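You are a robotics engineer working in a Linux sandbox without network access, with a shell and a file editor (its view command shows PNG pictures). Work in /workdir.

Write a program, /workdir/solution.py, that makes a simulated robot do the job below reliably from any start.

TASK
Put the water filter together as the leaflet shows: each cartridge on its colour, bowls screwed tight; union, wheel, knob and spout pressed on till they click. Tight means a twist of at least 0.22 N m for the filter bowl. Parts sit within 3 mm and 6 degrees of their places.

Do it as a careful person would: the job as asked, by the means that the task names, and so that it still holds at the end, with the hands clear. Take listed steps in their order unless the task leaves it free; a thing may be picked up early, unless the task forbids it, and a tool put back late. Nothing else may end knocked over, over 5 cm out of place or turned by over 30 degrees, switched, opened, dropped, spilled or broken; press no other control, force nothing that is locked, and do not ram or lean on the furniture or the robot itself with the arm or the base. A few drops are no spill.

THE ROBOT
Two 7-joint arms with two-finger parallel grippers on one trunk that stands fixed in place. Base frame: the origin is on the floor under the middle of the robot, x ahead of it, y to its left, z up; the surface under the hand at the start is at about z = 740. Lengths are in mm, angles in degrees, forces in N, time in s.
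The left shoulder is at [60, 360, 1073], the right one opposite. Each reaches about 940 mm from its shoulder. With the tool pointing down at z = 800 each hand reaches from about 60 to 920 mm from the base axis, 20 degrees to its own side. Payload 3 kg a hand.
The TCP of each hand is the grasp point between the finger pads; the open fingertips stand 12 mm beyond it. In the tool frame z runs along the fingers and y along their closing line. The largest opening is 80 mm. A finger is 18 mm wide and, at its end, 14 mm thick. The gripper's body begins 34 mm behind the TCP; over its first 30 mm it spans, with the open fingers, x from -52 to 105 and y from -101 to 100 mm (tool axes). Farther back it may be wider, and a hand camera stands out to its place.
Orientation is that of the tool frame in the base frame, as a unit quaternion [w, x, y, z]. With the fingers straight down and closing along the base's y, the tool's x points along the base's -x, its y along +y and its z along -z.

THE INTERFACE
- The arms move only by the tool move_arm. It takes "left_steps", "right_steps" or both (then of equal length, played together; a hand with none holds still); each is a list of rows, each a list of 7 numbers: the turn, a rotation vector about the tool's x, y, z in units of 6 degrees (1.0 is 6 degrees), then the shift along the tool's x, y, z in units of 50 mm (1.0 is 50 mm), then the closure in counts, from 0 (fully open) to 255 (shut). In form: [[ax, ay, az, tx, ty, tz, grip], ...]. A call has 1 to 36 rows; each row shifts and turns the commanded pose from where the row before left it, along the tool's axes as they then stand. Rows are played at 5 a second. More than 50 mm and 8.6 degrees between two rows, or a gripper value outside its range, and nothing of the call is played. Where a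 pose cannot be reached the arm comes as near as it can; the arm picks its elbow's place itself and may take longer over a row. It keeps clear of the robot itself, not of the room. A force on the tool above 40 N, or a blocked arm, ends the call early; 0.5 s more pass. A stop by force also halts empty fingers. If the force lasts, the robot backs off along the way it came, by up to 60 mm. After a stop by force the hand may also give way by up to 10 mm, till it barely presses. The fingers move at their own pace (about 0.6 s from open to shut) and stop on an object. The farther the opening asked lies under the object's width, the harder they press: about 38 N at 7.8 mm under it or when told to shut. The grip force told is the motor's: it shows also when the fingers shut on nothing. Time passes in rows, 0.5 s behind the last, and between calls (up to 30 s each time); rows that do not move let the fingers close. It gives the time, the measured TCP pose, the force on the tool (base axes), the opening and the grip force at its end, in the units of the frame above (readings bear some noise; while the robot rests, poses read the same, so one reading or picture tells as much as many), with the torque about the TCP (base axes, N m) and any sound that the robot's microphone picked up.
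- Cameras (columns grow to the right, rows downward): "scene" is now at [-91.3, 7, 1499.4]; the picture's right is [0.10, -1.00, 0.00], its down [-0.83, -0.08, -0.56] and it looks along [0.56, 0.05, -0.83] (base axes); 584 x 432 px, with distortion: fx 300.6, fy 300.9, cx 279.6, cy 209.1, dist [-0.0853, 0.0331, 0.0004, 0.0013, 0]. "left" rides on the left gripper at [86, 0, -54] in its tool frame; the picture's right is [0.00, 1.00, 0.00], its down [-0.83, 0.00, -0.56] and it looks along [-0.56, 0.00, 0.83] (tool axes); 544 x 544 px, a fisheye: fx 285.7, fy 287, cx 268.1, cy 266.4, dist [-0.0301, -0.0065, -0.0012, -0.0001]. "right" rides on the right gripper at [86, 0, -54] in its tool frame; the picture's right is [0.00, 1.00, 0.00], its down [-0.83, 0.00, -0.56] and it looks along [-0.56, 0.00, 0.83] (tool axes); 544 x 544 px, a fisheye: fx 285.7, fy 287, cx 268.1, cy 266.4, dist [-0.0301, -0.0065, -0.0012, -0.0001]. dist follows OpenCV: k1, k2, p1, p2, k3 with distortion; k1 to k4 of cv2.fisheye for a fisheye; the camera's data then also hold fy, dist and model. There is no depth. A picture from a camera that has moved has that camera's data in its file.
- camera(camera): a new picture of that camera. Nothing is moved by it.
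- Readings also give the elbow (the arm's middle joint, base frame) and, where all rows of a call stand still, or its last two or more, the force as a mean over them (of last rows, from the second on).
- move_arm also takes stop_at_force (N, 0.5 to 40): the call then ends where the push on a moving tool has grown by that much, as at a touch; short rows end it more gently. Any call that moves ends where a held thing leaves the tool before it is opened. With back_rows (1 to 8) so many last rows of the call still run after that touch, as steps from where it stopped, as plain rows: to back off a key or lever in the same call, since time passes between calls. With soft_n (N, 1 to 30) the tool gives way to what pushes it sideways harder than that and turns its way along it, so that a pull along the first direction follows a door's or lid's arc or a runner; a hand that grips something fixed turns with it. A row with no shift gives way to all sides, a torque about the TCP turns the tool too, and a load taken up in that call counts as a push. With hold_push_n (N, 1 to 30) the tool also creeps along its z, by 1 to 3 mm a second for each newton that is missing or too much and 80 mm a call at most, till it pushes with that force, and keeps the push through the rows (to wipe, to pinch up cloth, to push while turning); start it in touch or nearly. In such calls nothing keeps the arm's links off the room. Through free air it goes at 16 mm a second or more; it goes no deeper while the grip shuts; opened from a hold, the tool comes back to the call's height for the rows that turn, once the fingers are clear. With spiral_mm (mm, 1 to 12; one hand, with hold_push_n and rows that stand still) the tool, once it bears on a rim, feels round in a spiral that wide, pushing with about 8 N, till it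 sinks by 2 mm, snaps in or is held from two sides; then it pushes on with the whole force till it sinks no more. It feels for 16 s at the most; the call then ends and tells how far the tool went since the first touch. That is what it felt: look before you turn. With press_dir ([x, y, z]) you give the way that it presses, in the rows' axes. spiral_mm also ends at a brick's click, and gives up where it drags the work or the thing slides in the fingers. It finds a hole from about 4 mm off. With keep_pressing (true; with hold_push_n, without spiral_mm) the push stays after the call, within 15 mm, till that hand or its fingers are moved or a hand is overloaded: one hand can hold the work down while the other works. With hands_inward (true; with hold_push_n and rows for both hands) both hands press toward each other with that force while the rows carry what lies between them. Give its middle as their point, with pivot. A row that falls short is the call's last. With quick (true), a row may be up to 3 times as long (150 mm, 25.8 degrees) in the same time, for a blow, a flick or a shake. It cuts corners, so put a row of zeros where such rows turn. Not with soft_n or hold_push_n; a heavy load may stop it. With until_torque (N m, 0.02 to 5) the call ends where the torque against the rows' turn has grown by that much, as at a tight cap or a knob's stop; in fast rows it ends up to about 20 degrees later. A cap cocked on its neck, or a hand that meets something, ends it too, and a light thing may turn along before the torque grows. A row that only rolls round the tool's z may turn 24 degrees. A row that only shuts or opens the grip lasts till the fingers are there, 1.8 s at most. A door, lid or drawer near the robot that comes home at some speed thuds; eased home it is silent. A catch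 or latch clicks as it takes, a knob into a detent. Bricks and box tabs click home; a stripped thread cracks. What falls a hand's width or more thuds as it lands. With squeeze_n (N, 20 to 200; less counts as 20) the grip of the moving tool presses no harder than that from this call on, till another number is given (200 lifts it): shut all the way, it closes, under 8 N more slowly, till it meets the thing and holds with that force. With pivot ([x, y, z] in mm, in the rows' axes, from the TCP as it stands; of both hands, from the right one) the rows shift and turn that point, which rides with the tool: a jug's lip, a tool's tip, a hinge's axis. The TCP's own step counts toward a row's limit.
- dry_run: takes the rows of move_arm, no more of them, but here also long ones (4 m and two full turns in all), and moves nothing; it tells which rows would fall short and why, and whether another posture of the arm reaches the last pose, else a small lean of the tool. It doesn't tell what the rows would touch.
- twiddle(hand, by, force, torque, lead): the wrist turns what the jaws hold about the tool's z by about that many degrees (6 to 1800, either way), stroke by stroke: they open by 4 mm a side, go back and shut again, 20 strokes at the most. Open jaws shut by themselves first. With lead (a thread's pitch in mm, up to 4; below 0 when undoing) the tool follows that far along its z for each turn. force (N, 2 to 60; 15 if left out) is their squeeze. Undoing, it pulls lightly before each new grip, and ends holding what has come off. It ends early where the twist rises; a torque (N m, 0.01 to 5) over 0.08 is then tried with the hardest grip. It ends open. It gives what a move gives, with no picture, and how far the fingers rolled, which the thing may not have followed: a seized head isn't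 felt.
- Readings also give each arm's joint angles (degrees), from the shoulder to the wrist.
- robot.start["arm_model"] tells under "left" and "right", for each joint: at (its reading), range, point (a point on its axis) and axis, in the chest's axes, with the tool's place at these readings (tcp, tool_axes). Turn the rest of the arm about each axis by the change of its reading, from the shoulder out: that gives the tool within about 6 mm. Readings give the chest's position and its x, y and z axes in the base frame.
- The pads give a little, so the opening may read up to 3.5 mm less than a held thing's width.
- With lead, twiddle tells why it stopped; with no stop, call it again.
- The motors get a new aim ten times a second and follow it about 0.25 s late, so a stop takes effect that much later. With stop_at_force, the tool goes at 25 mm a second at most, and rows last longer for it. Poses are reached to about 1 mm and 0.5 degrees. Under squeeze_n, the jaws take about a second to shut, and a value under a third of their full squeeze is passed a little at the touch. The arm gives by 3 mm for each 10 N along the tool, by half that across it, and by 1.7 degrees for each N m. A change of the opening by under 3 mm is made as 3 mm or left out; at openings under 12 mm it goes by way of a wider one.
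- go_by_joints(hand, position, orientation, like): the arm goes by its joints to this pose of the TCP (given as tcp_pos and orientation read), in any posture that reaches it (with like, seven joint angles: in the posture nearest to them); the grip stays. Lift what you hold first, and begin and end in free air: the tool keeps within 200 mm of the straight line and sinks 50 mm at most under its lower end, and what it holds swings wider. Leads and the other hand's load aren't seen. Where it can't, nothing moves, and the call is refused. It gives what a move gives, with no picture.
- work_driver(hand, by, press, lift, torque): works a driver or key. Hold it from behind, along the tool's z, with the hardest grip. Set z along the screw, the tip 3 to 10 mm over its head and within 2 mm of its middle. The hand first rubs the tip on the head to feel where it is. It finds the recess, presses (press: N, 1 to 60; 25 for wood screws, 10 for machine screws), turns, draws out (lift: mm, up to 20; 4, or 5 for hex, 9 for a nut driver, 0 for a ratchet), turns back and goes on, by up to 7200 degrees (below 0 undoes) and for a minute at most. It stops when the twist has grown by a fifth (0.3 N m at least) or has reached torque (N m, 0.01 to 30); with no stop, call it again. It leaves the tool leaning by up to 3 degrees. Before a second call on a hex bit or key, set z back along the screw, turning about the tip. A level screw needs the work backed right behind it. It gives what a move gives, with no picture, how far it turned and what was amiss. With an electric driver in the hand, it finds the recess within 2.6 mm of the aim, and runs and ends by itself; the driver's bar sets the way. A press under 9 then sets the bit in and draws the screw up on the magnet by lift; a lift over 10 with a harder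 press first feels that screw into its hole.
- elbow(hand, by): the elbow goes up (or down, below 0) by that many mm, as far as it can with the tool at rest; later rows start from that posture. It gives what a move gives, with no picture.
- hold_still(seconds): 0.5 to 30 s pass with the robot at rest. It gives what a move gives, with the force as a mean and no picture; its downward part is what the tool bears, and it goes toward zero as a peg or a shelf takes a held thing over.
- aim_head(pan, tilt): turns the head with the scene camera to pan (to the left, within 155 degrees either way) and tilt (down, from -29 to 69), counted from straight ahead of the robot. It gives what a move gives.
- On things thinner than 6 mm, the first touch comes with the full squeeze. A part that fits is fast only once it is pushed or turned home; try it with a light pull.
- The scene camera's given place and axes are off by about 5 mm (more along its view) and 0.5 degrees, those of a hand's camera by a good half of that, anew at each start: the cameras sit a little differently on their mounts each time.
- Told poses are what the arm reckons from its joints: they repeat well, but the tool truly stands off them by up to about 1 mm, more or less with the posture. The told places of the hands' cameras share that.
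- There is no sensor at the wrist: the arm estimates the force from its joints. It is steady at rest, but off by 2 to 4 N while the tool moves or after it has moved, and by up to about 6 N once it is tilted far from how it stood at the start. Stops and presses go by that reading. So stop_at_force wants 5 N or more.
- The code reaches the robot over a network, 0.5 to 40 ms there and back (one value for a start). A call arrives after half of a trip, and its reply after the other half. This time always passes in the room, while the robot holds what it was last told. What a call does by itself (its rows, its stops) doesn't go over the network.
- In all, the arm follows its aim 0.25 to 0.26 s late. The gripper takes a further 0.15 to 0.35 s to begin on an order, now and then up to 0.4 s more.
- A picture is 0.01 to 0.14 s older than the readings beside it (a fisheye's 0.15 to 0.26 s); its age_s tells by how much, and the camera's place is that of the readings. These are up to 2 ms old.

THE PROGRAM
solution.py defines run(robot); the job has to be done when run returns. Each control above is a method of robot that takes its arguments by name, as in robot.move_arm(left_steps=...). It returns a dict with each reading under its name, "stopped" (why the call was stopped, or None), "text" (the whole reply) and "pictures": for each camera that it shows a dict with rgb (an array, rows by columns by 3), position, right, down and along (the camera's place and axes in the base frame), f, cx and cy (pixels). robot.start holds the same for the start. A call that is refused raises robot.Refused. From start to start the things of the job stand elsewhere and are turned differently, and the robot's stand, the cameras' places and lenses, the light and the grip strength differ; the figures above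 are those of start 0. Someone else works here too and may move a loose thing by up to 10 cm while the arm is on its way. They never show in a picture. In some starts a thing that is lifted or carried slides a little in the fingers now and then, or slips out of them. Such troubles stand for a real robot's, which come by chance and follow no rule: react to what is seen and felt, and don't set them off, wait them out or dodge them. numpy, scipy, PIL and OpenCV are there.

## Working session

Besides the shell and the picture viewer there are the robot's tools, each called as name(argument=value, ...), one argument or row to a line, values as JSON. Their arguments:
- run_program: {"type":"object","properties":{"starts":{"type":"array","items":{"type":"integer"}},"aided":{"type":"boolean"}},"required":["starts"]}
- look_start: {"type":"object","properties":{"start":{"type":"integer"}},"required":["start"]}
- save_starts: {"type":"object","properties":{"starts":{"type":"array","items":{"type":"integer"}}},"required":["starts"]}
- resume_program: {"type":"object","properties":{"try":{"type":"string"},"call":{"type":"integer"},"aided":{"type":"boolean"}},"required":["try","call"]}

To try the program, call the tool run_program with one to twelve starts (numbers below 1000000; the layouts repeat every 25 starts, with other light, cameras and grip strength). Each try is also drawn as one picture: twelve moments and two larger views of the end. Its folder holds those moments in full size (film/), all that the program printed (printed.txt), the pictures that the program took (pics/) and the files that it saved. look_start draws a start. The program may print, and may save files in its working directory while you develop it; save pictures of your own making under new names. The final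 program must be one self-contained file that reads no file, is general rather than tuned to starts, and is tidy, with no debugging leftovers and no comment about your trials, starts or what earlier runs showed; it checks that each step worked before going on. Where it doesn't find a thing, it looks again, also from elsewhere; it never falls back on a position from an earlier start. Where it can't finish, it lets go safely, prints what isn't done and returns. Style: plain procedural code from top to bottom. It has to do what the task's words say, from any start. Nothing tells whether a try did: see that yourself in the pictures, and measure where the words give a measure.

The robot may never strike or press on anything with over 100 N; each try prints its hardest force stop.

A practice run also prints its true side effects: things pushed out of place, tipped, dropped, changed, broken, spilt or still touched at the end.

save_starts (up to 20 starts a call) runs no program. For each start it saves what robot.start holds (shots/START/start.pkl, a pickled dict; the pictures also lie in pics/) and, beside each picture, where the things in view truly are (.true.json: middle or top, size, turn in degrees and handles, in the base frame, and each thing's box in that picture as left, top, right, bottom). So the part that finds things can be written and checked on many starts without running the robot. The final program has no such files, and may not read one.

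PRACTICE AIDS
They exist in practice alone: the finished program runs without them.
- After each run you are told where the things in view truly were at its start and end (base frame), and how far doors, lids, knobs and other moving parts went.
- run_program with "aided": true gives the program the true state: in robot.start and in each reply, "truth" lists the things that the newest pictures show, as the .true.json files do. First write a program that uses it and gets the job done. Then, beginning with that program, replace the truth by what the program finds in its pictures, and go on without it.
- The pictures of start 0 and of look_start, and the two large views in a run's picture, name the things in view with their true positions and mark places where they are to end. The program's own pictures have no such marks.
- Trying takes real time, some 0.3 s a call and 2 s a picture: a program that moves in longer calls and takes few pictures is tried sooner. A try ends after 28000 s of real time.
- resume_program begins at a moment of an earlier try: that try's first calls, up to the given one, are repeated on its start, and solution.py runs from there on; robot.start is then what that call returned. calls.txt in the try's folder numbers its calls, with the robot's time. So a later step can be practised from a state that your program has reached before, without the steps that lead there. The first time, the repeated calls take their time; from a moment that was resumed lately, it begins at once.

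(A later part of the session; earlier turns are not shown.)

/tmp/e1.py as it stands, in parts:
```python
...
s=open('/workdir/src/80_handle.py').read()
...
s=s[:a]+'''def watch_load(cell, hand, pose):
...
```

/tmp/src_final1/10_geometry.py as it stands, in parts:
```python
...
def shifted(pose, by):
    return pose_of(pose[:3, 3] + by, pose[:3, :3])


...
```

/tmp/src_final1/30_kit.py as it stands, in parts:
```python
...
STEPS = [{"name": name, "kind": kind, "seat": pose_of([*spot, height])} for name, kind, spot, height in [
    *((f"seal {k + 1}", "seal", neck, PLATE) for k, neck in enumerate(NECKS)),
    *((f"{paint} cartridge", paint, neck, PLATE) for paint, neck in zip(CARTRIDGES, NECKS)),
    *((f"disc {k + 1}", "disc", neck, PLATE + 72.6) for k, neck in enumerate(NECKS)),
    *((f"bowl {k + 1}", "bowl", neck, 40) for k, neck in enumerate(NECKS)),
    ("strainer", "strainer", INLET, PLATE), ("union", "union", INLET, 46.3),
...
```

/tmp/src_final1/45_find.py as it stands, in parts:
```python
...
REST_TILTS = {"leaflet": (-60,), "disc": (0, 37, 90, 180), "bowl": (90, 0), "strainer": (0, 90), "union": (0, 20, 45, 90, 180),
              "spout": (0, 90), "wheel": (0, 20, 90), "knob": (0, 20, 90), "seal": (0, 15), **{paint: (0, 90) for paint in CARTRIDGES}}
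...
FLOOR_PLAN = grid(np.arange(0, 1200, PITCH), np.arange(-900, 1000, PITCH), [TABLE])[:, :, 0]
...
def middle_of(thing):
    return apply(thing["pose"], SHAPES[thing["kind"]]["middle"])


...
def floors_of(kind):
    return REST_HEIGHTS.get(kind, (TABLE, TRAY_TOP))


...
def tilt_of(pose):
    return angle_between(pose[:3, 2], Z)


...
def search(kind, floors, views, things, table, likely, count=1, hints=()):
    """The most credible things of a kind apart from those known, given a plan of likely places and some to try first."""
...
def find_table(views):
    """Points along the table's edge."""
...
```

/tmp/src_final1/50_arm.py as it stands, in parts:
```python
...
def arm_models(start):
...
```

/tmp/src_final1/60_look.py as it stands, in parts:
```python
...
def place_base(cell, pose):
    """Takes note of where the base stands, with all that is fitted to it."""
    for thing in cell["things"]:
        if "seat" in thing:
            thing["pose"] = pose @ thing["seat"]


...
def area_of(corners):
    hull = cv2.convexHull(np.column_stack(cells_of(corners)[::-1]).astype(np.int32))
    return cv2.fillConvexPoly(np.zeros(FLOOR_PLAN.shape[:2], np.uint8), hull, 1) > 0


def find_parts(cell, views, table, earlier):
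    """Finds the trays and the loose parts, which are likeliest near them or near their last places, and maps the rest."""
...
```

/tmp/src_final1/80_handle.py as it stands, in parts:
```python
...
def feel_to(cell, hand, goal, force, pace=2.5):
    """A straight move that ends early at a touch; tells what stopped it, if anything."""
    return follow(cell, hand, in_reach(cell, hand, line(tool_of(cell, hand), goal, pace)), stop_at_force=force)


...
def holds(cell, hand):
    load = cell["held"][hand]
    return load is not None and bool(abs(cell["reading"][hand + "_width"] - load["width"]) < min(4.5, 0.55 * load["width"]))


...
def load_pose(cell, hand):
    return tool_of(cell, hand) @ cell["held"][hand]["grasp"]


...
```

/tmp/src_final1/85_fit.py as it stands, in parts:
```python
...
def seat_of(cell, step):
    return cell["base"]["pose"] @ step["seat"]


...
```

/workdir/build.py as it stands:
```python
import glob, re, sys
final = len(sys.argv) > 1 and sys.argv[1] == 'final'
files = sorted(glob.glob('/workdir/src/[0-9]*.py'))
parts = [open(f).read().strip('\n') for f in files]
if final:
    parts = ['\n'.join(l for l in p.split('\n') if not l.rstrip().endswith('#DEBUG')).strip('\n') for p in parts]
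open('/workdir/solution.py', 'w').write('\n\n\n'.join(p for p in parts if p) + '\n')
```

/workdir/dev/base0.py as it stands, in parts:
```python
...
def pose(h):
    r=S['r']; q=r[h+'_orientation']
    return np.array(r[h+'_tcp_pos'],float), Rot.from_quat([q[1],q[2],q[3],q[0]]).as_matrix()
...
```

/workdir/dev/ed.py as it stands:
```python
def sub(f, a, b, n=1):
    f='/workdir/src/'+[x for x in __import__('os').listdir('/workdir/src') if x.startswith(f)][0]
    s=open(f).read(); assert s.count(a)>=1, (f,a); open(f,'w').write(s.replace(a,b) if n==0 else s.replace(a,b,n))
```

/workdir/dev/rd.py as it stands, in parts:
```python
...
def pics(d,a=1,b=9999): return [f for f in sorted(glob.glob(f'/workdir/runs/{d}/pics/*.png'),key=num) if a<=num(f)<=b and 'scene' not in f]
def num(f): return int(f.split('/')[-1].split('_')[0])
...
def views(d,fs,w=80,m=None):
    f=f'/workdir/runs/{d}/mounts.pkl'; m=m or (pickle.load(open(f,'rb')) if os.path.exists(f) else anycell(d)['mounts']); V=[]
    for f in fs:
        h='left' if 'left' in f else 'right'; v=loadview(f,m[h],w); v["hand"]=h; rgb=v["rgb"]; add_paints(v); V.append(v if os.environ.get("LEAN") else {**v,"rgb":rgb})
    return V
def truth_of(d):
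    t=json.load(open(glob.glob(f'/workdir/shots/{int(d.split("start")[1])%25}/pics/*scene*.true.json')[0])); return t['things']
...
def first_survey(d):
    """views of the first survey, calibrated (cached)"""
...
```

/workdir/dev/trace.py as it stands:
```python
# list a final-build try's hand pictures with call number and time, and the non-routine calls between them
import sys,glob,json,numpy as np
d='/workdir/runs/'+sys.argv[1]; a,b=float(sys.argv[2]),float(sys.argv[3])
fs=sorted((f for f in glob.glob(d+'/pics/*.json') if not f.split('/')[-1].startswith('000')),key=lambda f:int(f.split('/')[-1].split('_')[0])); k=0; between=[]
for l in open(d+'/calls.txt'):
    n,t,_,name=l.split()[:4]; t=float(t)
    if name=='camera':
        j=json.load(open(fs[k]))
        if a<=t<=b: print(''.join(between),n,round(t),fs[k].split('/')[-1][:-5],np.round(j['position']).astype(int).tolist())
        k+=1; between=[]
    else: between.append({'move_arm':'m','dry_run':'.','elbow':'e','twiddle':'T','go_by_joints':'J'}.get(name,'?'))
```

```bash
cd /workdir/dev; cat > /tmp/e.py <<'E'
from ed import sub
sub('45','''    """Points along the table's edge."""''','''    """Points along the table's edge. Its near side is the sharpest step in the wood, and whatever looks like wood before it is floor."""''')
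sub('45','''    top = sum(volume.values())[0]
''','''    top = sum(volume.values())[0]
    top[:(top[2:] - top[:-2]).sum(1).argmax() + 1] = 0
''')
sub('80','''    """Sets the load down at the first of these poses where nothing is in its way."""''','''    """Sets the load down at the first of these poses where it is felt to rest and nothing is in its way."""''')
sub('80','''        if not feel_to(cell, hand, shifted(goal, 8 * Z), 8, 5):
            feel_to(cell, hand, shifted(goal, -25 * Z), 6, 2)
''','''        touched = feel_to(cell, hand, shifted(goal, 8 * Z), 8, 5) or feel_to(cell, hand, shifted(goal, -25 * Z), 6, 2)
''')
sub('80','''        if holds(cell, hand) and (load_pose(cell, hand)[2, 3] < pose[2, 3] + 6 or pose is poses[-1]):
''','''        if not touched:
            cell["bare"] &= np.linalg.norm(FLOOR_PLAN - pose[:3, 3], axis=2) > 120
        elif holds(cell, hand) and (load_pose(cell, hand)[2, 3] < pose[2, 3] + 6 or pose is poses[-1]):
''')
E
python - < /tmp/e.py; cd ..; python build.py; cat src/50_arm.py | sed -n 60,156p; cat src/55_room.py; grep -h "put down" runs/05[01]*/log.txt | head -80; nproc
```

```text
    return angles, np.where(reached, strain, np.inf), forearm.reshape(len(poses), -1, 3)


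def command(cell, name, **arguments):
    try:
        reply = getattr(cell["robot"], name)(**arguments)
    except cell["robot"].Refused as refusal:
        reply = {"stopped": f"fell short: {refusal}"}
    cell["reading"].update(reply)
    cell["clicks"] += "snap" in str(reply.get("heard"))
    if spoil_mode(STEPS[min(len(cell["fitted"]), 16)]) == "deaf": cell["clicks"] = 0  #DEBUG
    DEBUG["calls"] = DEBUG.get("calls", 0) + 1  #DEBUG
    if reply.get("heard") or (reply["stopped"] and "changed by as much" not in reply["stopped"]): note("   !", name, reply.get("heard"), reply["stopped"])  #DEBUG
    return reply


def tool_of(cell, hand):
    w, x, y, z = cell["reading"][hand + "_orientation"]
    return pose_of(cell["reading"][hand + "_tcp_pos"], Rotation.from_quat([x, y, z, w]).as_matrix())


def line(start, end, pace=40.0):
    """The poses of a straight move, at most `pace` mm apart."""
    twist, shift = turn_vector(end[:3, :3] @ start[:3, :3].T), end[:3, 3] - start[:3, 3]
    count = int(max(np.linalg.norm(shift) / pace, np.linalg.norm(twist) / 8)) + 1
    return [pose_of(start[:3, 3] + shift * share, turn(twist * share) @ start[:3, :3]) for share in np.arange(1, count + 1) / count]


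def sweep(model, start, roll, end):
    """The poses of a move round the shoulder; the wrist turns from its roll the way that keeps it off its stops."""
    ends = []
    for pose in (start, end):
        offset = pose[:3, 3] - model["shoulder"]
        lean, yaw = lean_and_yaw(pose[:3, :3])
        ends.append(np.array([np.hypot(*offset[:2]), heading(offset), offset[2], yaw, *lean]))
    change = ends[1] - ends[0]
    unwound = model["side"] * (postures(model, [end])[0][0, 6] - roll) + change[1]
    change[3] = unwound + wrap(change[3] - unwound)
    length = np.linalg.norm([change[0], np.radians(change[1]) * max(ends[0][0], ends[1][0]), change[2]])
    count = int(max(length / 42, (abs(change[3]) + np.linalg.norm(change[4:])) / 8)) + 1
    return [pose_of(model["shoulder"] + turn(Z * bearing) @ [radius, 0, height], turn(lean) @ turn(Z * yaw) @ DOWN)
            for radius, bearing, height, yaw, *lean in ends[0] + np.outer(np.arange(1, count + 1) / count, change)]


def in_reach(cell, hand, path):
    """The path, with the tool leaning toward the shoulder or away from it wherever it would not reach otherwise."""
    model, load, leans, eased = cell["arms"][hand], cell["held"][hand], (0, 1.5, 3, 5, 8, 12, 17), []
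    for pose in path:
        span = np.linalg.norm(apply(pose, [0, 0, -200]) - model["shoulder"])
        if not NEAREST < span < FARTHEST:
            pivot = (pose @ load["grasp"] if load else pose)[:3, 3]
            axis = unit(np.cross(pose[:3, 3] - model["shoulder"], Z)) * (1 if span > FARTHEST else -1)
            options = [nudged(pose, np.r_[0, 0, 0, lean * axis], pivot) for lean in leans]
            pose = options[np.isfinite(postures(model, options)[1]).argmax()]
        eased += line(eased[-1] if eased else tool_of(cell, hand), pose, 48)
    return eased


def rows_along(cell, hand, path):
    closure = float(np.clip(255 * (1 - cell["opening"][hand] / 80), 0, 255))
    steps = [inverse(a) @ b for a, b in zip([tool_of(cell, hand), *path], path)]
    return [[*(turn_vector(step[:3, :3]) / 6).tolist(), *(step[:3, 3] / 50).tolist(), closure] for step in steps]


def follow(cell, hand, path, rest=0, **options):
    """Plays a path of tool poses, and rests at its end for some rows; tells what stopped it, if anything."""
    path = list(path) + [path[-1]] * rest
    calls = -(-len(path) // 36)
    for part in np.array_split(np.array(path), calls):
        stopped = command(cell, "move_arm", **{hand + "_steps": rows_along(cell, hand, list(part))}, **options)["stopped"]
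        left = inverse(tool_of(cell, hand)) @ part[-1]
        astray = np.linalg.norm(left[:3, 3]) > 12 or np.linalg.norm(turn_vector(left[:3, :3])) > 6
        if astray and not stopped and "hold_push_n" not in options:
            stopped = "fell short"
            note("   ! short", hand, left[:3, 3], turn_vector(left[:3, :3]), part[-1][:3, 3], cell["reading"][hand + "_joint angles"], cell["reading"]["text"][-200:].replace("\n", " "))  #DEBUG
        if stopped:
            return stopped
    return ""


def passable(cell, hand, path):
    """Whether the robot finds that neither its own body nor a joint's end would hold the arm back on a path."""
    poses = [path[k] for k in np.linspace(0, len(path) - 1, min(len(path), 36)).astype(int)]
    verdict = command(cell, "dry_run", **{hand + "_steps": rows_along(cell, hand, poses)}).get("text", "")
    if "fall short" in verdict: note("   ! dry", path[-1][:3, 3], verdict[:140], cell["reading"][hand + "_joint angles"])  #DEBUG
    return "fall short" not in verdict or "stretched" in verdict


def arm_models(start):
    models = {}
    for hand, side in SIDE.items():
        model = {key: np.array(value, float) for key, value in start["arm_model"][hand].items()}
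        chest = np.array(start["chest position"], float)
        models[hand] = {**model, "side": side, "chest": chest, "shoulder": chest + model["point"][0]}
    return models


# ---------------------------------------------------------------------------
# The room as a map of heights, and moves that keep above it.
# ---------------------------------------------------------------------------

MARGINS = PITCH * np.arange(9)
HEADROOM = 20.0
ELBOWROOM = 38.0
PARKING = {"left": tool_pose([320, 680, 1130], 10), "right": tool_pose([380, -560, 1130], -10)}


def height_map(things):
    heights = np.zeros(FLOOR_PLAN.shape[:2], np.float32)
    for points in map(skin_of, things):
        np.maximum.at(heights, cells_of(points), points[:, 2])
    return cv2.morphologyEx(heights, cv2.MORPH_CLOSE, np.ones((5, 5), np.uint8))


def relief_of(cell, apart=()):
    """The heights of the room without some things, once for each margin kept round what stands on the ground."""
    levels = np.empty((len(MARGINS), *FLOOR_PLAN.shape[:2]), np.float32)
    levels[0] = np.maximum(height_map(thing for thing in cell["things"] if not among(thing, apart)), cell["clutter"])
    for k in range(1, len(MARGINS)):
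        levels[k] = cv2.dilate(levels[k - 1], cv2.getStructuringElement((cv2.MORPH_RECT, cv2.MORPH_CROSS)[k % 2], (3, 3))) + PITCH / 2
    return np.maximum(levels, cell["ground"], out=levels)


def swept_boxes(shut, opened):
    """The hand's boxes, with the fingers all through their way between two openings."""
    return [(np.minimum(a[0], b[0]), np.maximum(a[1], b[1]), a[2]) for a, b in zip(hand_boxes(shut), hand_boxes(opened))]


@functools.cache
def hand_skin(shut, opened):
    """Points on the fingers, and points on the rest of the hand."""
    boxes = swept_boxes(shut, opened)
    return [make_shape([], part)["skin"][:, :3] for part in (boxes[:6], boxes[6:])]


def clearances(relief, poses, points, sunk):
    """For each tool pose, sunk a little, the margin that these points of the hand keep; below 0 where they meet the room."""
    found = []
    for pose in poses:
        placed = apply(pose, points) - sunk * Z
        rows, columns = cells_of(placed)
        near = relief[-1][rows, columns] > placed[:, 2]
        found.append((relief[:, rows[near], columns[near]] <= placed[near, 2]).all(1).sum())
    return PITCH * (np.array(found) - 1)


def arm_costs(cell, hand, poses, relief):
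    """For each tool pose, the strain on the arm, and more where its forearm comes close to the room."""
    _, strain, forearms = postures(cell["arms"][hand], poses)
    return strain + np.clip((relief[-1][cells_of(forearms)] - forearms[..., 2]).max(1) + 10, 0, 40)


def at_least(pose, height):
    return shifted(pose, Z * max(0, height - pose[2, 3]))


def safe_height(cell, hand, poses):
    """The height of the TCP at which the hand and its load pass over everything at these poses."""
    load = cell["held"][hand]
    points = hand_skin(cell["opening"][hand], max(cell["opening"][hand], round(cell["reading"][hand + "_width"])))
    points = np.vstack(points + ([apply(load["grasp"], SHAPES[load["kind"]]["skin"][:, :3])] if load else []))
    heights = relief_of(cell)[-1]
    placed = [apply(pose, points) for pose in poses]
    return HEADROOM + max(pose[2, 3] + (heights[cells_of(own)] - own[:, 2]).max() for pose, own in zip(poses, placed))


def route(cell, hand, goal, extra=0):
    """A path up as far as needed, across, and straight down to the goal."""
    model, start, roll = cell["arms"][hand], tool_of(cell, hand), cell["reading"][hand + "_joint angles"][6]
    height = safe_height(cell, hand, [start, *sweep(model, start, roll, goal)]) + extra
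    up, over = at_least(start, height), at_least(goal, height)
    return in_reach(cell, hand, line(start, up) + sweep(model, up, roll, over) + line(over, shifted(goal, Z * extra)))


def in_line(cell, hand, pose):
    """Whether the tool is at a pose or above it."""
    return np.linalg.norm((tool_of(cell, hand) - pose)[:2, 3]) < 45


def unwind(cell, hand):
    """Brings an arm that has wound itself up back to its usual posture, where it parks or else high above where it sticks."""
    follow(cell, hand, route(cell, hand, PARKING[hand]))
    rest = PARKING[hand] if in_line(cell, hand, PARKING[hand]) else tool_pose([*(0.6 * tool_of(cell, hand)[:2, 3] + [230, 0]), 1130])
    note("   ! unwind", hand, cell["reading"][hand + "_joint angles"])  #DEBUG
    command(cell, "go_by_joints", hand=hand, position=rest[:3, 3].tolist(), like=postures(cell["arms"][hand], [rest])[0][0].tolist(),
            orientation=np.roll(Rotation.from_matrix(rest[:3, :3]).as_quat(), 1).tolist())


def take_route(cell, hand, goal, rest=0):
    """Takes a hand to the goal if it can; after a knock it keeps higher, and the room has to be surveyed again."""
    angles = np.abs(cell["reading"][hand + "_joint angles"])
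    wound = angles[2] > 90 or angles[4] > TWISTED + 10
    if angles[2] > 30 and not wound:
        command(cell, "elbow", hand=hand, by=150)
    path = route(cell, hand, goal)
    if wound or not passable(cell, hand, path):
        unwind(cell, hand)
        path = route(cell, hand, goal)
        if not passable(cell, hand, path):
            return False
    stopped = follow(cell, hand, path, rest)
    if "force" in stopped or "blocked" in stopped:
        cell["unsure"] = True
        follow(cell, hand, route(cell, hand, goal, 70), rest)
    return in_line(cell, hand, goal)


def park(cell, hand):
    if np.linalg.norm(tool_of(cell, hand)[:3, 3] - PARKING[hand][:3, 3]) > 30:
        take_route(cell, hand, PARKING[hand])


def travel(cell, hand, goal, rest=0):
    park(cell, OTHER[hand])
    return take_route(cell, hand, goal, rest)


def arm_skins(cell, hand, poses):
    """For each tool pose, points on the open hand and round the forearm."""
    skin = np.vstack(hand_skin(80, 80))[::5]
    return [np.vstack([apply(pose, skin), forearm]) for pose, forearm in zip(poses, postures(cell["arms"][hand], poses)[2])]


def near_arm(cell, hand, poses, other_arm):
    """For each tool pose, whether the arm would come close to the other one, which is given as a tree of points."""
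    return np.array([other_arm.query(skin, distance_upper_bound=ELBOWROOM)[0].min() < ELBOWROOM for skin in arm_skins(cell, hand, poses)])


 put down [ 1.2 -0.1  0.2] 35.5
 put down [0.5 0.5 0.1] 55.9
 put down [ 0.3 -0.1 -0. ] 55.7
 put down [ 0.4  0.1 -0.8] 56.2
 put down [ 0.2 -0.1 -0.7] 55.7
 put down [ 0.6  0.4 -1.1] 56.2
 put down [-0.3 -0.2 -0.3] 12.7
 put down [ 0.8 -0.7  1.8] 55.7
 put down [-0.6 -0.1 -0.7] 56.4
 put down [ 1.2 -0.7  1. ] 32.9
 put down [-0.2 -0.1  0. ] 56.2
 put down [ 0.5 -0.2 -1.3] 32.6
 put down [0.  0.1 1.5] 35.0
 put down [ 0.4 -0.1 -0.3] 55.8
 put down [ 1.  -0.   0.4] 55.8
 put down [ 0.5  0.5 -0.5] 55.8
 put down [ 0.   0.1 -0. ] 55.9
 put down [0.3 0.3 0.7] 55.4
 put down [ 0.1 -0.4 -0.1] 56.1
 put down [0.8 0.3 2.5] 12.6
 put down [-0.  -0.7  1.6] 32.8
 put down [ 0.4  0.1 -0.8] 56.2
 put down [-0.6 -0.2  1.5] 33.0
 put down [ 1.3 -0.6 -0.4] 56.4
 put down [0.3 0.4 0.5] 13.0
 put down [0.6 0.6 0.8] 35.5
 put down [0.7 0.3 0.9] 35.1
 put down [ 0.3 -0.   0.7] 35.5
 put down [0.  0.  0.8] 35.1
 put down [0.  0.1 0.5] 55.9
 put down [-0.  -0.3  0.7] 55.9
 put down [0.1 0.2 0.1] 32.9
 put down [-0.2 -0.9  1.1] 24.1
 put down [0.9 1.  2. ] 36.1
 put down [ 0.5 -0.2  0.9] 40.3
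 put down [0.1 0.2 0.5] 56.3
 put down [-0.2 -0.2  0.9] 56.0
 put down [ 0.6  0.5 -0.1] 55.7
 put down [ 0.3 -0.1 -1.3] 56.0
 put down [ 0.7  0.8 -0.5] 56.3
 put down [ 0.2  0.8 -0.3] 56.3
 put down [ 0.2 -0.2  0.3] 56.2
 put down [-0.   1.  -0.1] 32.8
 put down [ 0.6 -0.3  1. ] 36.0
 put down [0.2 0.  0.2] 55.8
 put down [0.6 0.3 1.2] 55.8
 put down [ 0.4 -0.5  1.7] 55.8
 put down [ 0.7 -0.1  0.9] 35.4
 put down [-0.5 -0.3 -0.2] 56.1
 put down [ 0.2  0.6 -0.3] 55.8
 put down [ 0.2 -0.3  0.5] 56.4
 put down [ 0.3 -0.6  0.4] 56.1
 put down [ 0.6 -0.8  1.1] 56.1
 put down [ 0.2  0.5 -0.6] 55.9
 put down [ 1.  -0.6  0.8] 35.7
 put down [-0.6  0.1  1.4] 35.7
 put down [-0.2 -0.3  1.2] 55.8
 put down [-0.4 -0.5  0.7] 55.8
 put down [ 1.3  0.1 -0.8] 55.8
 put down [ 0.3 -0.5 -0.4] 55.8
 put down [ 0.1 -0.4  0.5] 35.6
 put down [1.  0.2 1.4] 36.0
 put down [0.5 0.5 0.5] 56.1
 put down [ 0.5 -0.4  0. ] 55.8
 put down [0.2 0.6 0.8] 55.8
 put down [-0.1 -0.6 -0.4] 56.4
 put down [-0.1 -0.3  1.1] 56.0
 put down [-0.3  0.   0.6] 55.7
 put down [ 0.9 -1.1 -0.9] 56.0
 put down [ 0.4 -0.7 -2.4] 35.7
 put down [ 0.5 -0.1  1.1] 35.4
 put down [-0.  -0.6 -0.2] 55.8
 put down [ 0.1  0.6 -0.7] 56.1
 put down [0.1 0.5 0.1] 55.6
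 put down [ 0.2  0.  -0.1] 55.9
 put down [ 0.2 -0.3  0.6] 56.4
 put down [ 0.3 -0.8 -0.7] 55.9
 put down [0.5 0.2 0.2] 12.8
 put down [ 0.4  0.2 -0.2] 56.7
 put down [-0.  -0.1  0.2] 55.9
2
```

```bash
cd /workdir/dev; cat lib.py; cat t_survey.py; ls /workdir/runs/052_start220 | head; python trace.py 052_start220 0 99999 | grep -n -i "camera\|pic" | sed -n 1,5p
```

```text
# development access to the program's parts
import glob, json, sys, pickle
from PIL import Image
for _f in sorted(glob.glob('/workdir/src/[0-9]*.py')):
    exec(compile(open(_f).read(), _f, 'exec'), globals())
CAM_NOM = pose_of([86,0,-54], np.array([[0,1,0],[-.8265,0,-.563],[-.563,0,.8265]]).T)
def loadview(path, fix=np.eye(4), w=80):
    p = json.load(open(path.replace('.png','.json'))); p['rgb'] = np.array(Image.open(path).convert('RGB'))
    R = Rotation.from_matrix(np.array([p['right'],p['down'],p['along']]).T).as_matrix()
    v = make_view(p, pose_of(p['position'], R)@inverse(CAM_NOM), w); v['name']=path.split('/')[-1]; v['pose']=v['told']@fix
    return v
def crop(v,p,r,size=300,gamma=.8):
    c=project(v,np.array([p],float))[0]; r=r*286/np.linalg.norm(v['pose'][:3,3]-p); sc=size/(2*r)
    return cv2.warpAffine((255*(v['rgb']/255.)**gamma).astype(np.uint8),np.array([[sc,0,-(c[0]-r)*sc],[0,sc,-(c[1]-r)*sc]]),(size,size),flags=cv2.INTER_CUBIC)
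def overlay(view, things, box=None, sc=4, size=None):
    pts=[seen_edges(s,p,view,[t for t in things if t[1] is not p])[1] for s,p in things]
    pts=np.vstack(pts)
    if box is None:
        if not len(pts): return np.zeros((size or 10,size or 10,3),np.uint8)
        lo,hi=pts.min(0)-10,pts.max(0)+10
        if size: m=(lo+hi)/2; r=(hi-lo).max()/2; lo,hi=m-r,m+r
        box=(*lo,*hi)
    if size: sc=size/(box[2]-box[0])
    W,H=(size,size) if size else (int((box[2]-box[0])*sc),int((box[3]-box[1])*sc))
    M=np.array([[sc,0,-box[0]*sc],[0,sc,-box[1]*sc]])
    im=cv2.warpAffine(view['rgb'],M,(W,H),flags=cv2.INTER_CUBIC)
    for p in pts: cv2.circle(im,tuple(int(x) for x in np.round((p-box[:2])*sc*16)),14,(0,255,255),-1,cv2.LINE_AA,4)
    cv2.putText(im,view.get('name',''),(2,10),0,.35,(255,255,0),1)
    return im
def mosaic(ims, cols, out='/workdir/pics/a.png'):
    w=max(i.shape[1] for i in ims);h=max(i.shape[0] for i in ims)
    W=np.zeros((h*((len(ims)+cols-1)//cols),w*min(cols,len(ims)),3),np.uint8)
    for k,i in enumerate(ims): W[(k//cols)*h:(k//cols)*h+i.shape[0],(k%cols)*w:(k%cols)*w+i.shape[1]]=i
    Image.fromarray(W).save(out)
def pstr(p): return f"{p[:3,3].round(2)} z={p[:3,2].round(3)} yaw={heading(p[:3,0]):.2f}"
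np.set_printoptions(suppress=True, linewidth=170)
# offline first survey from a run's pictures
from rd import *
import lib, resource
d=sys.argv[1].split('/')[-1]
def note(*a): print(*[str(x).replace("'","") for x in a],flush=True)
lib.note=note
t0=time.time(); V=first_survey(d); H=V[:8]; print('==',d,mem())
st=pickle.load(open(f'/workdir/shots/{int(d.split("start")[1])%25}/start.pkl','rb'))
cell={'reading':{'truth':truth_of(d)},'arms':arm_models(st),'fitted':[],'refuted':[],'missed':[],'surveys':1,'base':{'seat':np.eye(4)}}; DEBUG['cell']=cell
table=find_table(H); middle=area_of(table)&(np.abs(FLOOR_PLAN[...,1])<400)
base=search('base',floors_of('base'),H,cell['fitted'],table,middle)[0]; cell['base'].update(base); cell['things']=[cell['base']]; place_base(cell,base['pose'])
cell['things']+=search('leaflet',floors_of('leaflet'),H,cell['things'],table,middle&(FLOOR_PLAN[...,0]>base['pose'][0,3]))
print(mem()); find_parts(cell,V,find_table(V),[]); print(mem())
os.chdir('/workdir/runs/'+d); keep(cell,'Offline')
calls.txt
film
film.png
pics
printed.txt
solution.py
```

```bash
cd /workdir/dev; cat > t_lean.py <<'E'
from rd import *
import lib
def note(*a): print(*[str(x).replace("'","") for x in a],flush=True)
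lib.note=note; lib.check=lambda c,t: f"{middle_of(t).round()} tilt {tilt_of(t['pose']):.0f} r{t['rating']:.2f}"
d='052_start220'; V0=first_survey(d); 
fs=pics(d,int(sys.argv[1]),int(sys.argv[2])); print(len(fs),[num(f) for f in fs])
V=views(d,fs); H=V[:8]
st=pickle.load(open(f'/workdir/shots/20/start.pkl','rb'))
cell={'reading':{'truth':truth_of(d)},'arms':arm_models(st),'fitted':[],'refuted':[],'missed':[],'surveys':2,'base':{'seat':np.eye(4)}}; DEBUG['cell']=cell
table=find_table(H); middle=area_of(table)&(np.abs(FLOOR_PLAN[...,1])<400)
base=search('base',floors_of('base'),H,cell['fitted'],table,middle)[0]; cell['base'].update(base); cell['things']=[cell['base']]; place_base(cell,base['pose'])
for step in STEPS[:2]:
    cell["fitted"].append({"kind": step["kind"], "seat": step["seat"], "pose": seat_of(cell, step)}); cell["things"].append(cell["fitted"][-1])
print([s['name'] for s in STEPS])
cell['things']+=search('leaflet',floors_of('leaflet'),H,cell['things'],table,middle&(FLOOR_PLAN[...,0]>base['pose'][0,3]))
old=lib.search; keepargs=[]
def spy(kind,*a,**k):
    if kind=='seal':
        for tilts in ((0,15),(0,15,45),(0,15,60),(0,15,40,65)):
            REST_TILTS['seal']=tilts; t0=time.time(); print(tilts); r=old(kind,*a,**k); print('  ',round(time.time()-t0),'s')
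        sys.exit()
    return old(kind,*a,**k)
lib.search=spy
find_parts(cell,V,find_table(V),[])
E
timeout 500 python t_lean.py 461 543
```

```text
26 [461, 464, 467, 470, 475, 478, 482, 485, 488, 491, 494, 497, 500, 503, 506, 509, 512, 518, 521, 524, 527, 530, 533, 536, 539, 542]
base [[513. 156. 770.] tilt 0 r0.51 c0.51, [795. 219. 770.] tilt 0 r0.15 c0.15]
['seal 1', 'seal 2', 'seal 3', 'cream cartridge', 'black cartridge', 'orange cartridge', 'disc 1', 'disc 2', 'disc 3', 'bowl 1', 'bowl 2', 'bowl 3', 'strainer', 'union', 'wheel', 'knob', 'spout']
leaflet [[804. 151. 873.] tilt 60 r0.77 c0.60]
bowl [[ 672. -159.  776.] tilt 91 r0.55 c0.55, [ 389. -227.  776.] tilt 90 r0.54 c0.54, [ 692. -279.  776.] tilt 90 r0.53 c0.53, [ 456. -158.  777.] tilt 90 r0.27 c0.27]
orange [[511. 484. 790.] tilt 0 r0.60 c0.60]
union [[360. 401. 759.] tilt 15 r0.64 c0.64]
cream [[405. 504. 790.] tilt 0 r0.48 c0.48]
black [[448. 425. 790.] tilt 1 r0.50 c0.50]
(0, 15)
seal [[522. 228. 756.] tilt 33 r0.47 c0.17, [713. 494. 758.] tilt 17 r0.09 c0.09]
   8 s
(0, 15, 45)
seal [[521. 237. 765.] tilt 59 r0.67 c0.67, [449. 429. 778.] tilt 49 r0.17 c0.12]
   3 s
(0, 15, 60)
seal [[521. 237. 765.] tilt 59 r0.67 c0.67, [535. 266. 773.] tilt 63 r0.08 c0.08]
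   3 s
(0, 15, 40, 65)
seal [[521. 236. 765.] tilt 58 r0.67 c0.67, [526. 262. 766.] tilt 66 r0.20 c0.20]
   4 s
```

View /tmp/m.png

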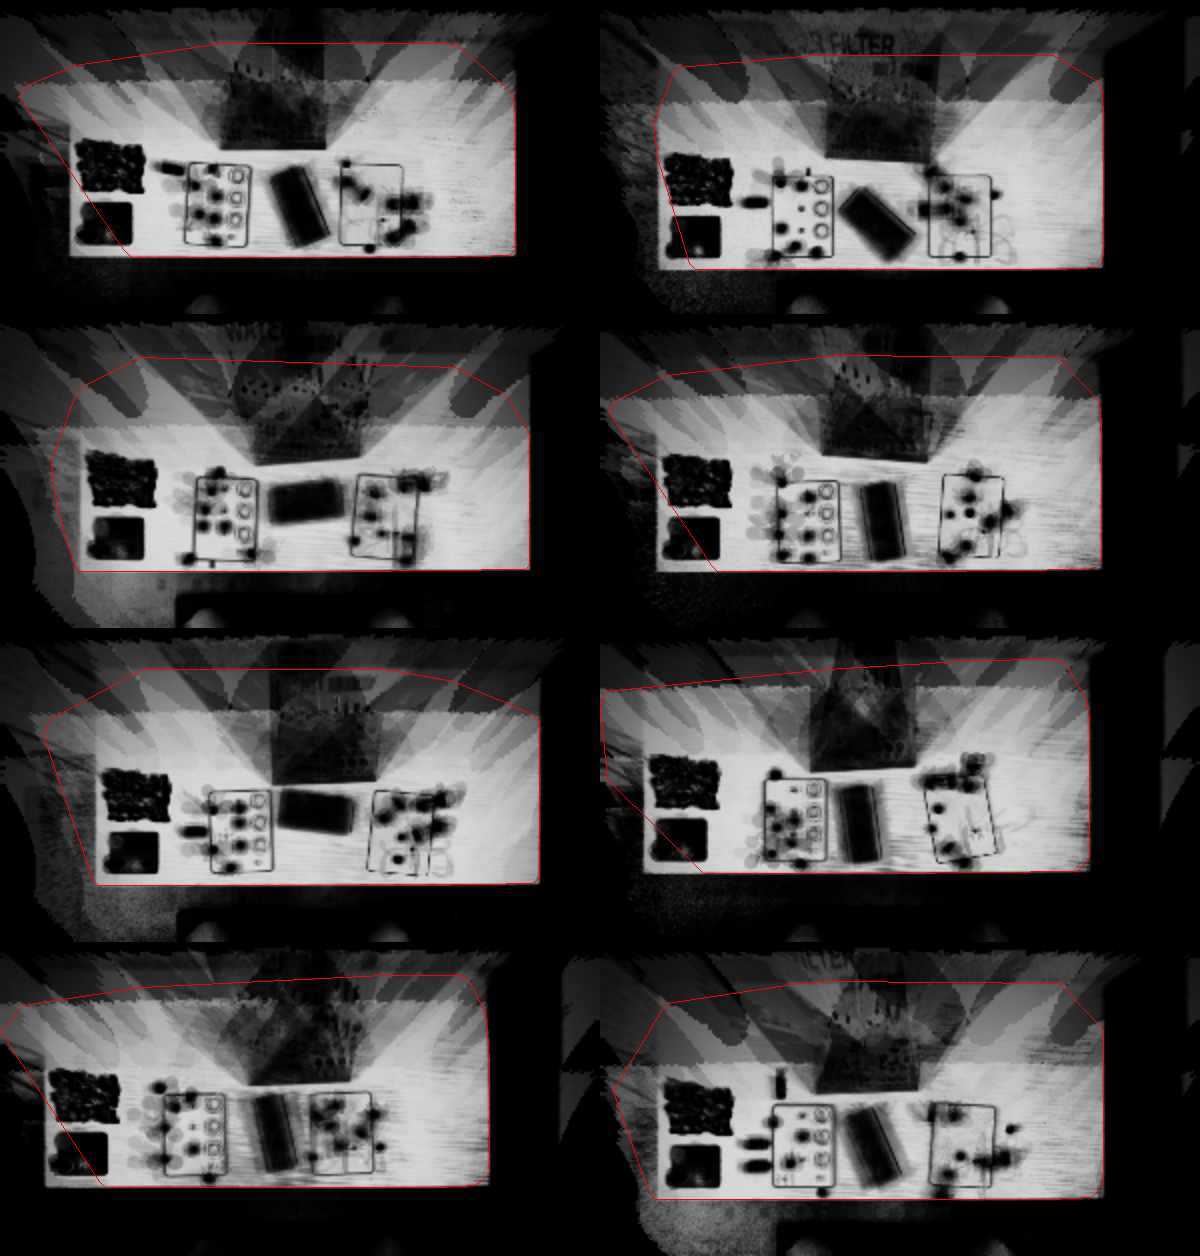

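```bash
cd /workdir/dev; cat > /tmp/e.py <<'E'
from ed import sub
sub('45','"seal": (0, 15),','"seal": (0, 15, 50),')
E
python - < /tmp/e.py; cat t_plan.py; (timeout 280 python t_survey.py ../runs/052_start224 > /tmp/a.txt 2>&1; timeout 200 python t_survey.py ../runs/052_start215 > /tmp/c.txt 2>&1) & (timeout 280 python t_survey.py ../runs/052_start223 > /tmp/b.txt 2>&1;  timeout 200 python t_survey.py ../runs/052_start216 > /tmp/d.txt 2>&1); wait; cat /tmp/a.txt; grep -h "^seal\|==" /tmp/b.txt /tmp/c.txt /tmp/d.txt
```

```text
from rd import *
d=sys.argv[1].split('/')[-1]
f='Offline' if os.path.exists(f'/workdir/runs/{d}/cellOffline.pkl.gz') else 'S1'
cell=unpack(cellof(d,f)); cell['missed']=[]
def show(m,kind):
    if not np.isfinite(m['cost']): return 'NONE'
    t=m['from']@m['grip']; return f"{m['hand'][0]}{m['cost']:.0f} L{angle_between(m['grip'][:3,2],-Z):.0f}"+(' H' if 'meeting' in m else '' if m['seats'] else f" t{tilt_of(m['to']):.0f}")
t0=time.time(); res=[]
for step in STEPS:
    out=[]; kind=step['kind']; seat=cell['base']['pose']@step['seat']
    for k in range(4):
        c=[t for t in cell['things'] if t['kind']==kind and 'seat' not in t]
        if not c: out.append('MISSING'); t={'kind':kind}; cell['things'].append(t); break
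        m=plan_move(cell,c,seat); out.append(show(m,kind))
        if not np.isfinite(m['cost']):
            p=plan_nudge(cell,c[0]); out.append(f"nudge{p['cost']:.0f} {p.get('stroke',Z).round(1)}")
            if np.isfinite(p['cost']): c[0]['pose']=shifted(c[0]['pose'],p['stroke']*0.85); t=c[0]; continue
        t=m.get('thing',c[0]); t['pose']=m.get('to',t['pose'])
        if not np.isfinite(m['cost']) or m['seats']: break
    t['pose']=seat; t['seat']=step['seat']
    if len(out)>1 or m['cost']>9 or 'MISSING' in out: res.append(step['name']+': '+', '.join(out))
print(d,round(time.time()-t0),' | '.join(res))
== 052_start224 [4s peak private 223MB]
base [r0.46 d2.4 t0/0 y0 c0.46]
leaflet [r0.59 [771, 133, 874] t60 c0.45]
[10s peak private 260MB]
bowl [r0.51 d1.6 t90/90 c0.51, r0.51 d0.6 t90/90 c0.51, r0.45 d0.3 t90/90 c0.45, r0.24 d96.7 t91/90 c0.24]
orange [r0.61 d1.7 t91/90 c0.61, r0.10 d38.2 t4/90 c0.10]
union [r0.67 d2.1 t0/0 y-0 c0.67]
cream [r0.59 d2.1 t90/90 c0.59]
black [r0.65 d1.9 t90/90 c0.65]
seal [r0.51 d1.8 t1/0 c0.51, r0.49 d1.7 t1/0 c0.49, r0.47 d1.8 t1/0 c0.47, r0.09 d51.4 t55/0 c0.09]
wheel [r0.47 d1.4 t1/0 c0.47]
knob [r0.60 [549, -441, 754] t3 c0.60]
disc [r0.50 d1.5 t36/37 c0.50, r0.43 d1.7 t1/0 c0.43, r0.32 d2.0 t2/0 c0.32]
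spout [r0.37 [393, -297, 814] t1 c0.37, r0.20 [438, -325, 814] t1 c0.20]
strainer [r0.45 d1.6 t0/0 c0.45, r0.22 d268.0 t90/0 c0.11]
[73s peak private 280MB]
== 052_start223 [8s peak private 223MB]
seal [r0.51 d0.8 t0/0 c0.51, r0.49 d0.8 t0/0 c0.49, r0.48 d0.9 t1/0 c0.48, r0.08 d44.1 t52/0 c0.08]
== 052_start215 [6s peak private 224MB]
seal [r0.49 d1.0 t1/0 c0.49, r0.49 d0.7 t2/0 c0.49, r0.47 d1.2 t1/0 c0.47]
== 052_start216 [5s peak private 224MB]
seal [r0.51 d1.3 t0/0 c0.51, r0.51 d1.3 t1/0 c0.51, r0.49 d1.5 t1/0 c0.49, r0.09 d50.7 t44/0 c0.09]
```

```bash
cd /workdir/dev; sed -i 's/f" t{tilt_of(m\[.to.\]):.0f}")/f" t{tilt_of(m['"'"'to'"'"']):.0f}@{m['"'"'to'"'"'][:2,3].round()}")/' t_plan.py; (timeout 250 python t_plan.py ../runs/052_start224 > /tmp/a.txt 2>&1) & timeout 250 python t_plan.py ../runs/052_start215 > /tmp/b.txt 2>&1; wait; cat /tmp/a.txt /tmp/b.txt; cd ..; python build.py final; diff /tmp/solution_final1.py solution.py; awk 'length>140' solution.py | wc -l; grep -n "DEBUG\|note(\|snap(\|pickle\|open(" solution.py; ls stop.txt resume.txt exp.txt spoil.txt 2>&1 | head
```

```text
052_start224 47 cream cartridge: l25 L90 t90@[594. 618.], l17 L60 t0@[496. 588.], l2 L0 | black cartridge: l22 L90 t90@[816. 630.], l14 L60 t0@[752. 444.], l2 L0 | orange cartridge: l14 L60 t0@[752. 460.], l2 L0 | disc 3: r20 L50 | bowl 1: r13 L50 t0@[480. -52.], r2 L0 | bowl 2: l31 L90 t90@[576.  21.], r13 L40 t0@[464. -52.], l2 L0 | bowl 3: r33 L120 t90@[ 792. -348.], r13 L40 t0@[592. -36.], l2 L0
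052_start215 34 cream cartridge: l24 L60 t0@[768. 236.], l2 L0 | bowl 1: r14 L60 t0@[ 752. -420.], r2 L0 | bowl 2: r17 L60 t0@[ 752. -420.], r2 L0 | bowl 3: r14 L50 t0@[ 752. -420.], r2 L0 | union: l13 L20 t0@[378. -10.], r5 L20 | wheel: l24 L20
530c530
<               "spout": (0, 90), "wheel": (0, 20, 90), "knob": (0, 20, 90), "seal": (0, 15), **{paint: (0, 90) for paint in CARTRIDGES}}
---
>               "spout": (0, 90), "wheel": (0, 20, 90), "knob": (0, 20, 90), "seal": (0, 15, 50), **{paint: (0, 90) for paint in CARTRIDGES}}
859c859
<     """Points along the table's edge."""
---
>     """Points along the table's edge. Its near side is the sharpest step in the wood, and whatever looks like wood before it is floor."""
862a863
>     top[:(top[2:] - top[:-2]).sum(1).argmax() + 1] = 0
1736c1737
<     """Sets the load down at the first of these poses where nothing is in its way."""
---
>     """Sets the load down at the first of these poses where it is felt to rest and nothing is in its way."""
1743,1745c1744,1747
<         if not feel_to(cell, hand, shifted(goal, 8 * Z), 8, 5):
<             feel_to(cell, hand, shifted(goal, -25 * Z), 6, 2)
<         if holds(cell, hand) and (load_pose(cell, hand)[2, 3] < pose[2, 3] + 6 or pose is poses[-1]):
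---
>         touched = feel_to(cell, hand, shifted(goal, 8 * Z), 8, 5) or feel_to(cell, hand, shifted(goal, -25 * Z), 6, 2)
>         if not touched:
>             cell["bare"] &= np.linalg.norm(FLOOR_PLAN - pose[:3, 3], axis=2) > 120
>         elif holds(cell, hand) and (load_pose(cell, hand)[2, 3] < pose[2, 3] + 6 or pose is poses[-1]):
0
ls: cannot access 'stop.txt': No such file or directory
ls: cannot access 'resume.txt': No such file or directory
ls: cannot access 'exp.txt': No such file or directory
ls: cannot access 'spoil.txt': No such file or directory
```

```bash
cd /workdir; cp solution.py /tmp/solution_final2.py; rm -rf /tmp/src_final2; cp -r src /tmp/src_final2; fs=""; for s in 201 207 210 215 216 217 218 220 223; do d=runs/052_start$s; cat $d/printed.txt | tail -1; f=$(ls $d/pics/*.png | grep -v scene | sort -t/ -k4 -n | tail -1); fs="$fs $f"; done; echo $fs; python dev/mos.py /tmp/m.png $fs; cat dev/mos.py; ls runs/052_start201/film
```

```text
The filter is assembled.
The filter is assembled.
The filter is assembled.
The filter is assembled.
The filter is assembled.
The filter is assembled.
The filter is assembled.
The filter is assembled.
The filter is assembled.
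runs/052_start201/pics/1038_right.png runs/052_start207/pics/1314_right.png runs/052_start210/pics/876_right.png runs/052_start215/pics/967_right.png runs/052_start216/pics/870_right.png runs/052_start217/pics/896_right.png runs/052_start218/pics/905_right.png runs/052_start220/pics/2051_left.png runs/052_start223/pics/1059_right.png
import sys, numpy as np
from PIL import Image
ims=[np.array(Image.open(f).convert('RGB')) for f in sys.argv[2:]]
W=max(1100,max(i.shape[1] for i in ims)); rows=[]; cur=[]; w=0
for i in ims:
    if w+i.shape[1]>W: rows.append(cur); cur=[]; w=0
    cur.append(i); w+=i.shape[1]
rows.append(cur)
out=[]
for r in rows:
    h=max(i.shape[0] for i in r); a=np.zeros((h,W,3),np.uint8); x=0
    for i in r: a[:i.shape[0],x:x+i.shape[1]]=i; x+=i.shape[1]
    out.append(a)
Image.fromarray(np.vstack(out)).save(sys.argv[1])
00_0s.png
01_42s.png
02_93s.png
03_143s.png
04_269s.png
05_380s.png
06_614s.png
07_843s.png
08_1050s.png
09_1268s.png
10_1567s.png
11_1804s.png
```

View /tmp/m.png

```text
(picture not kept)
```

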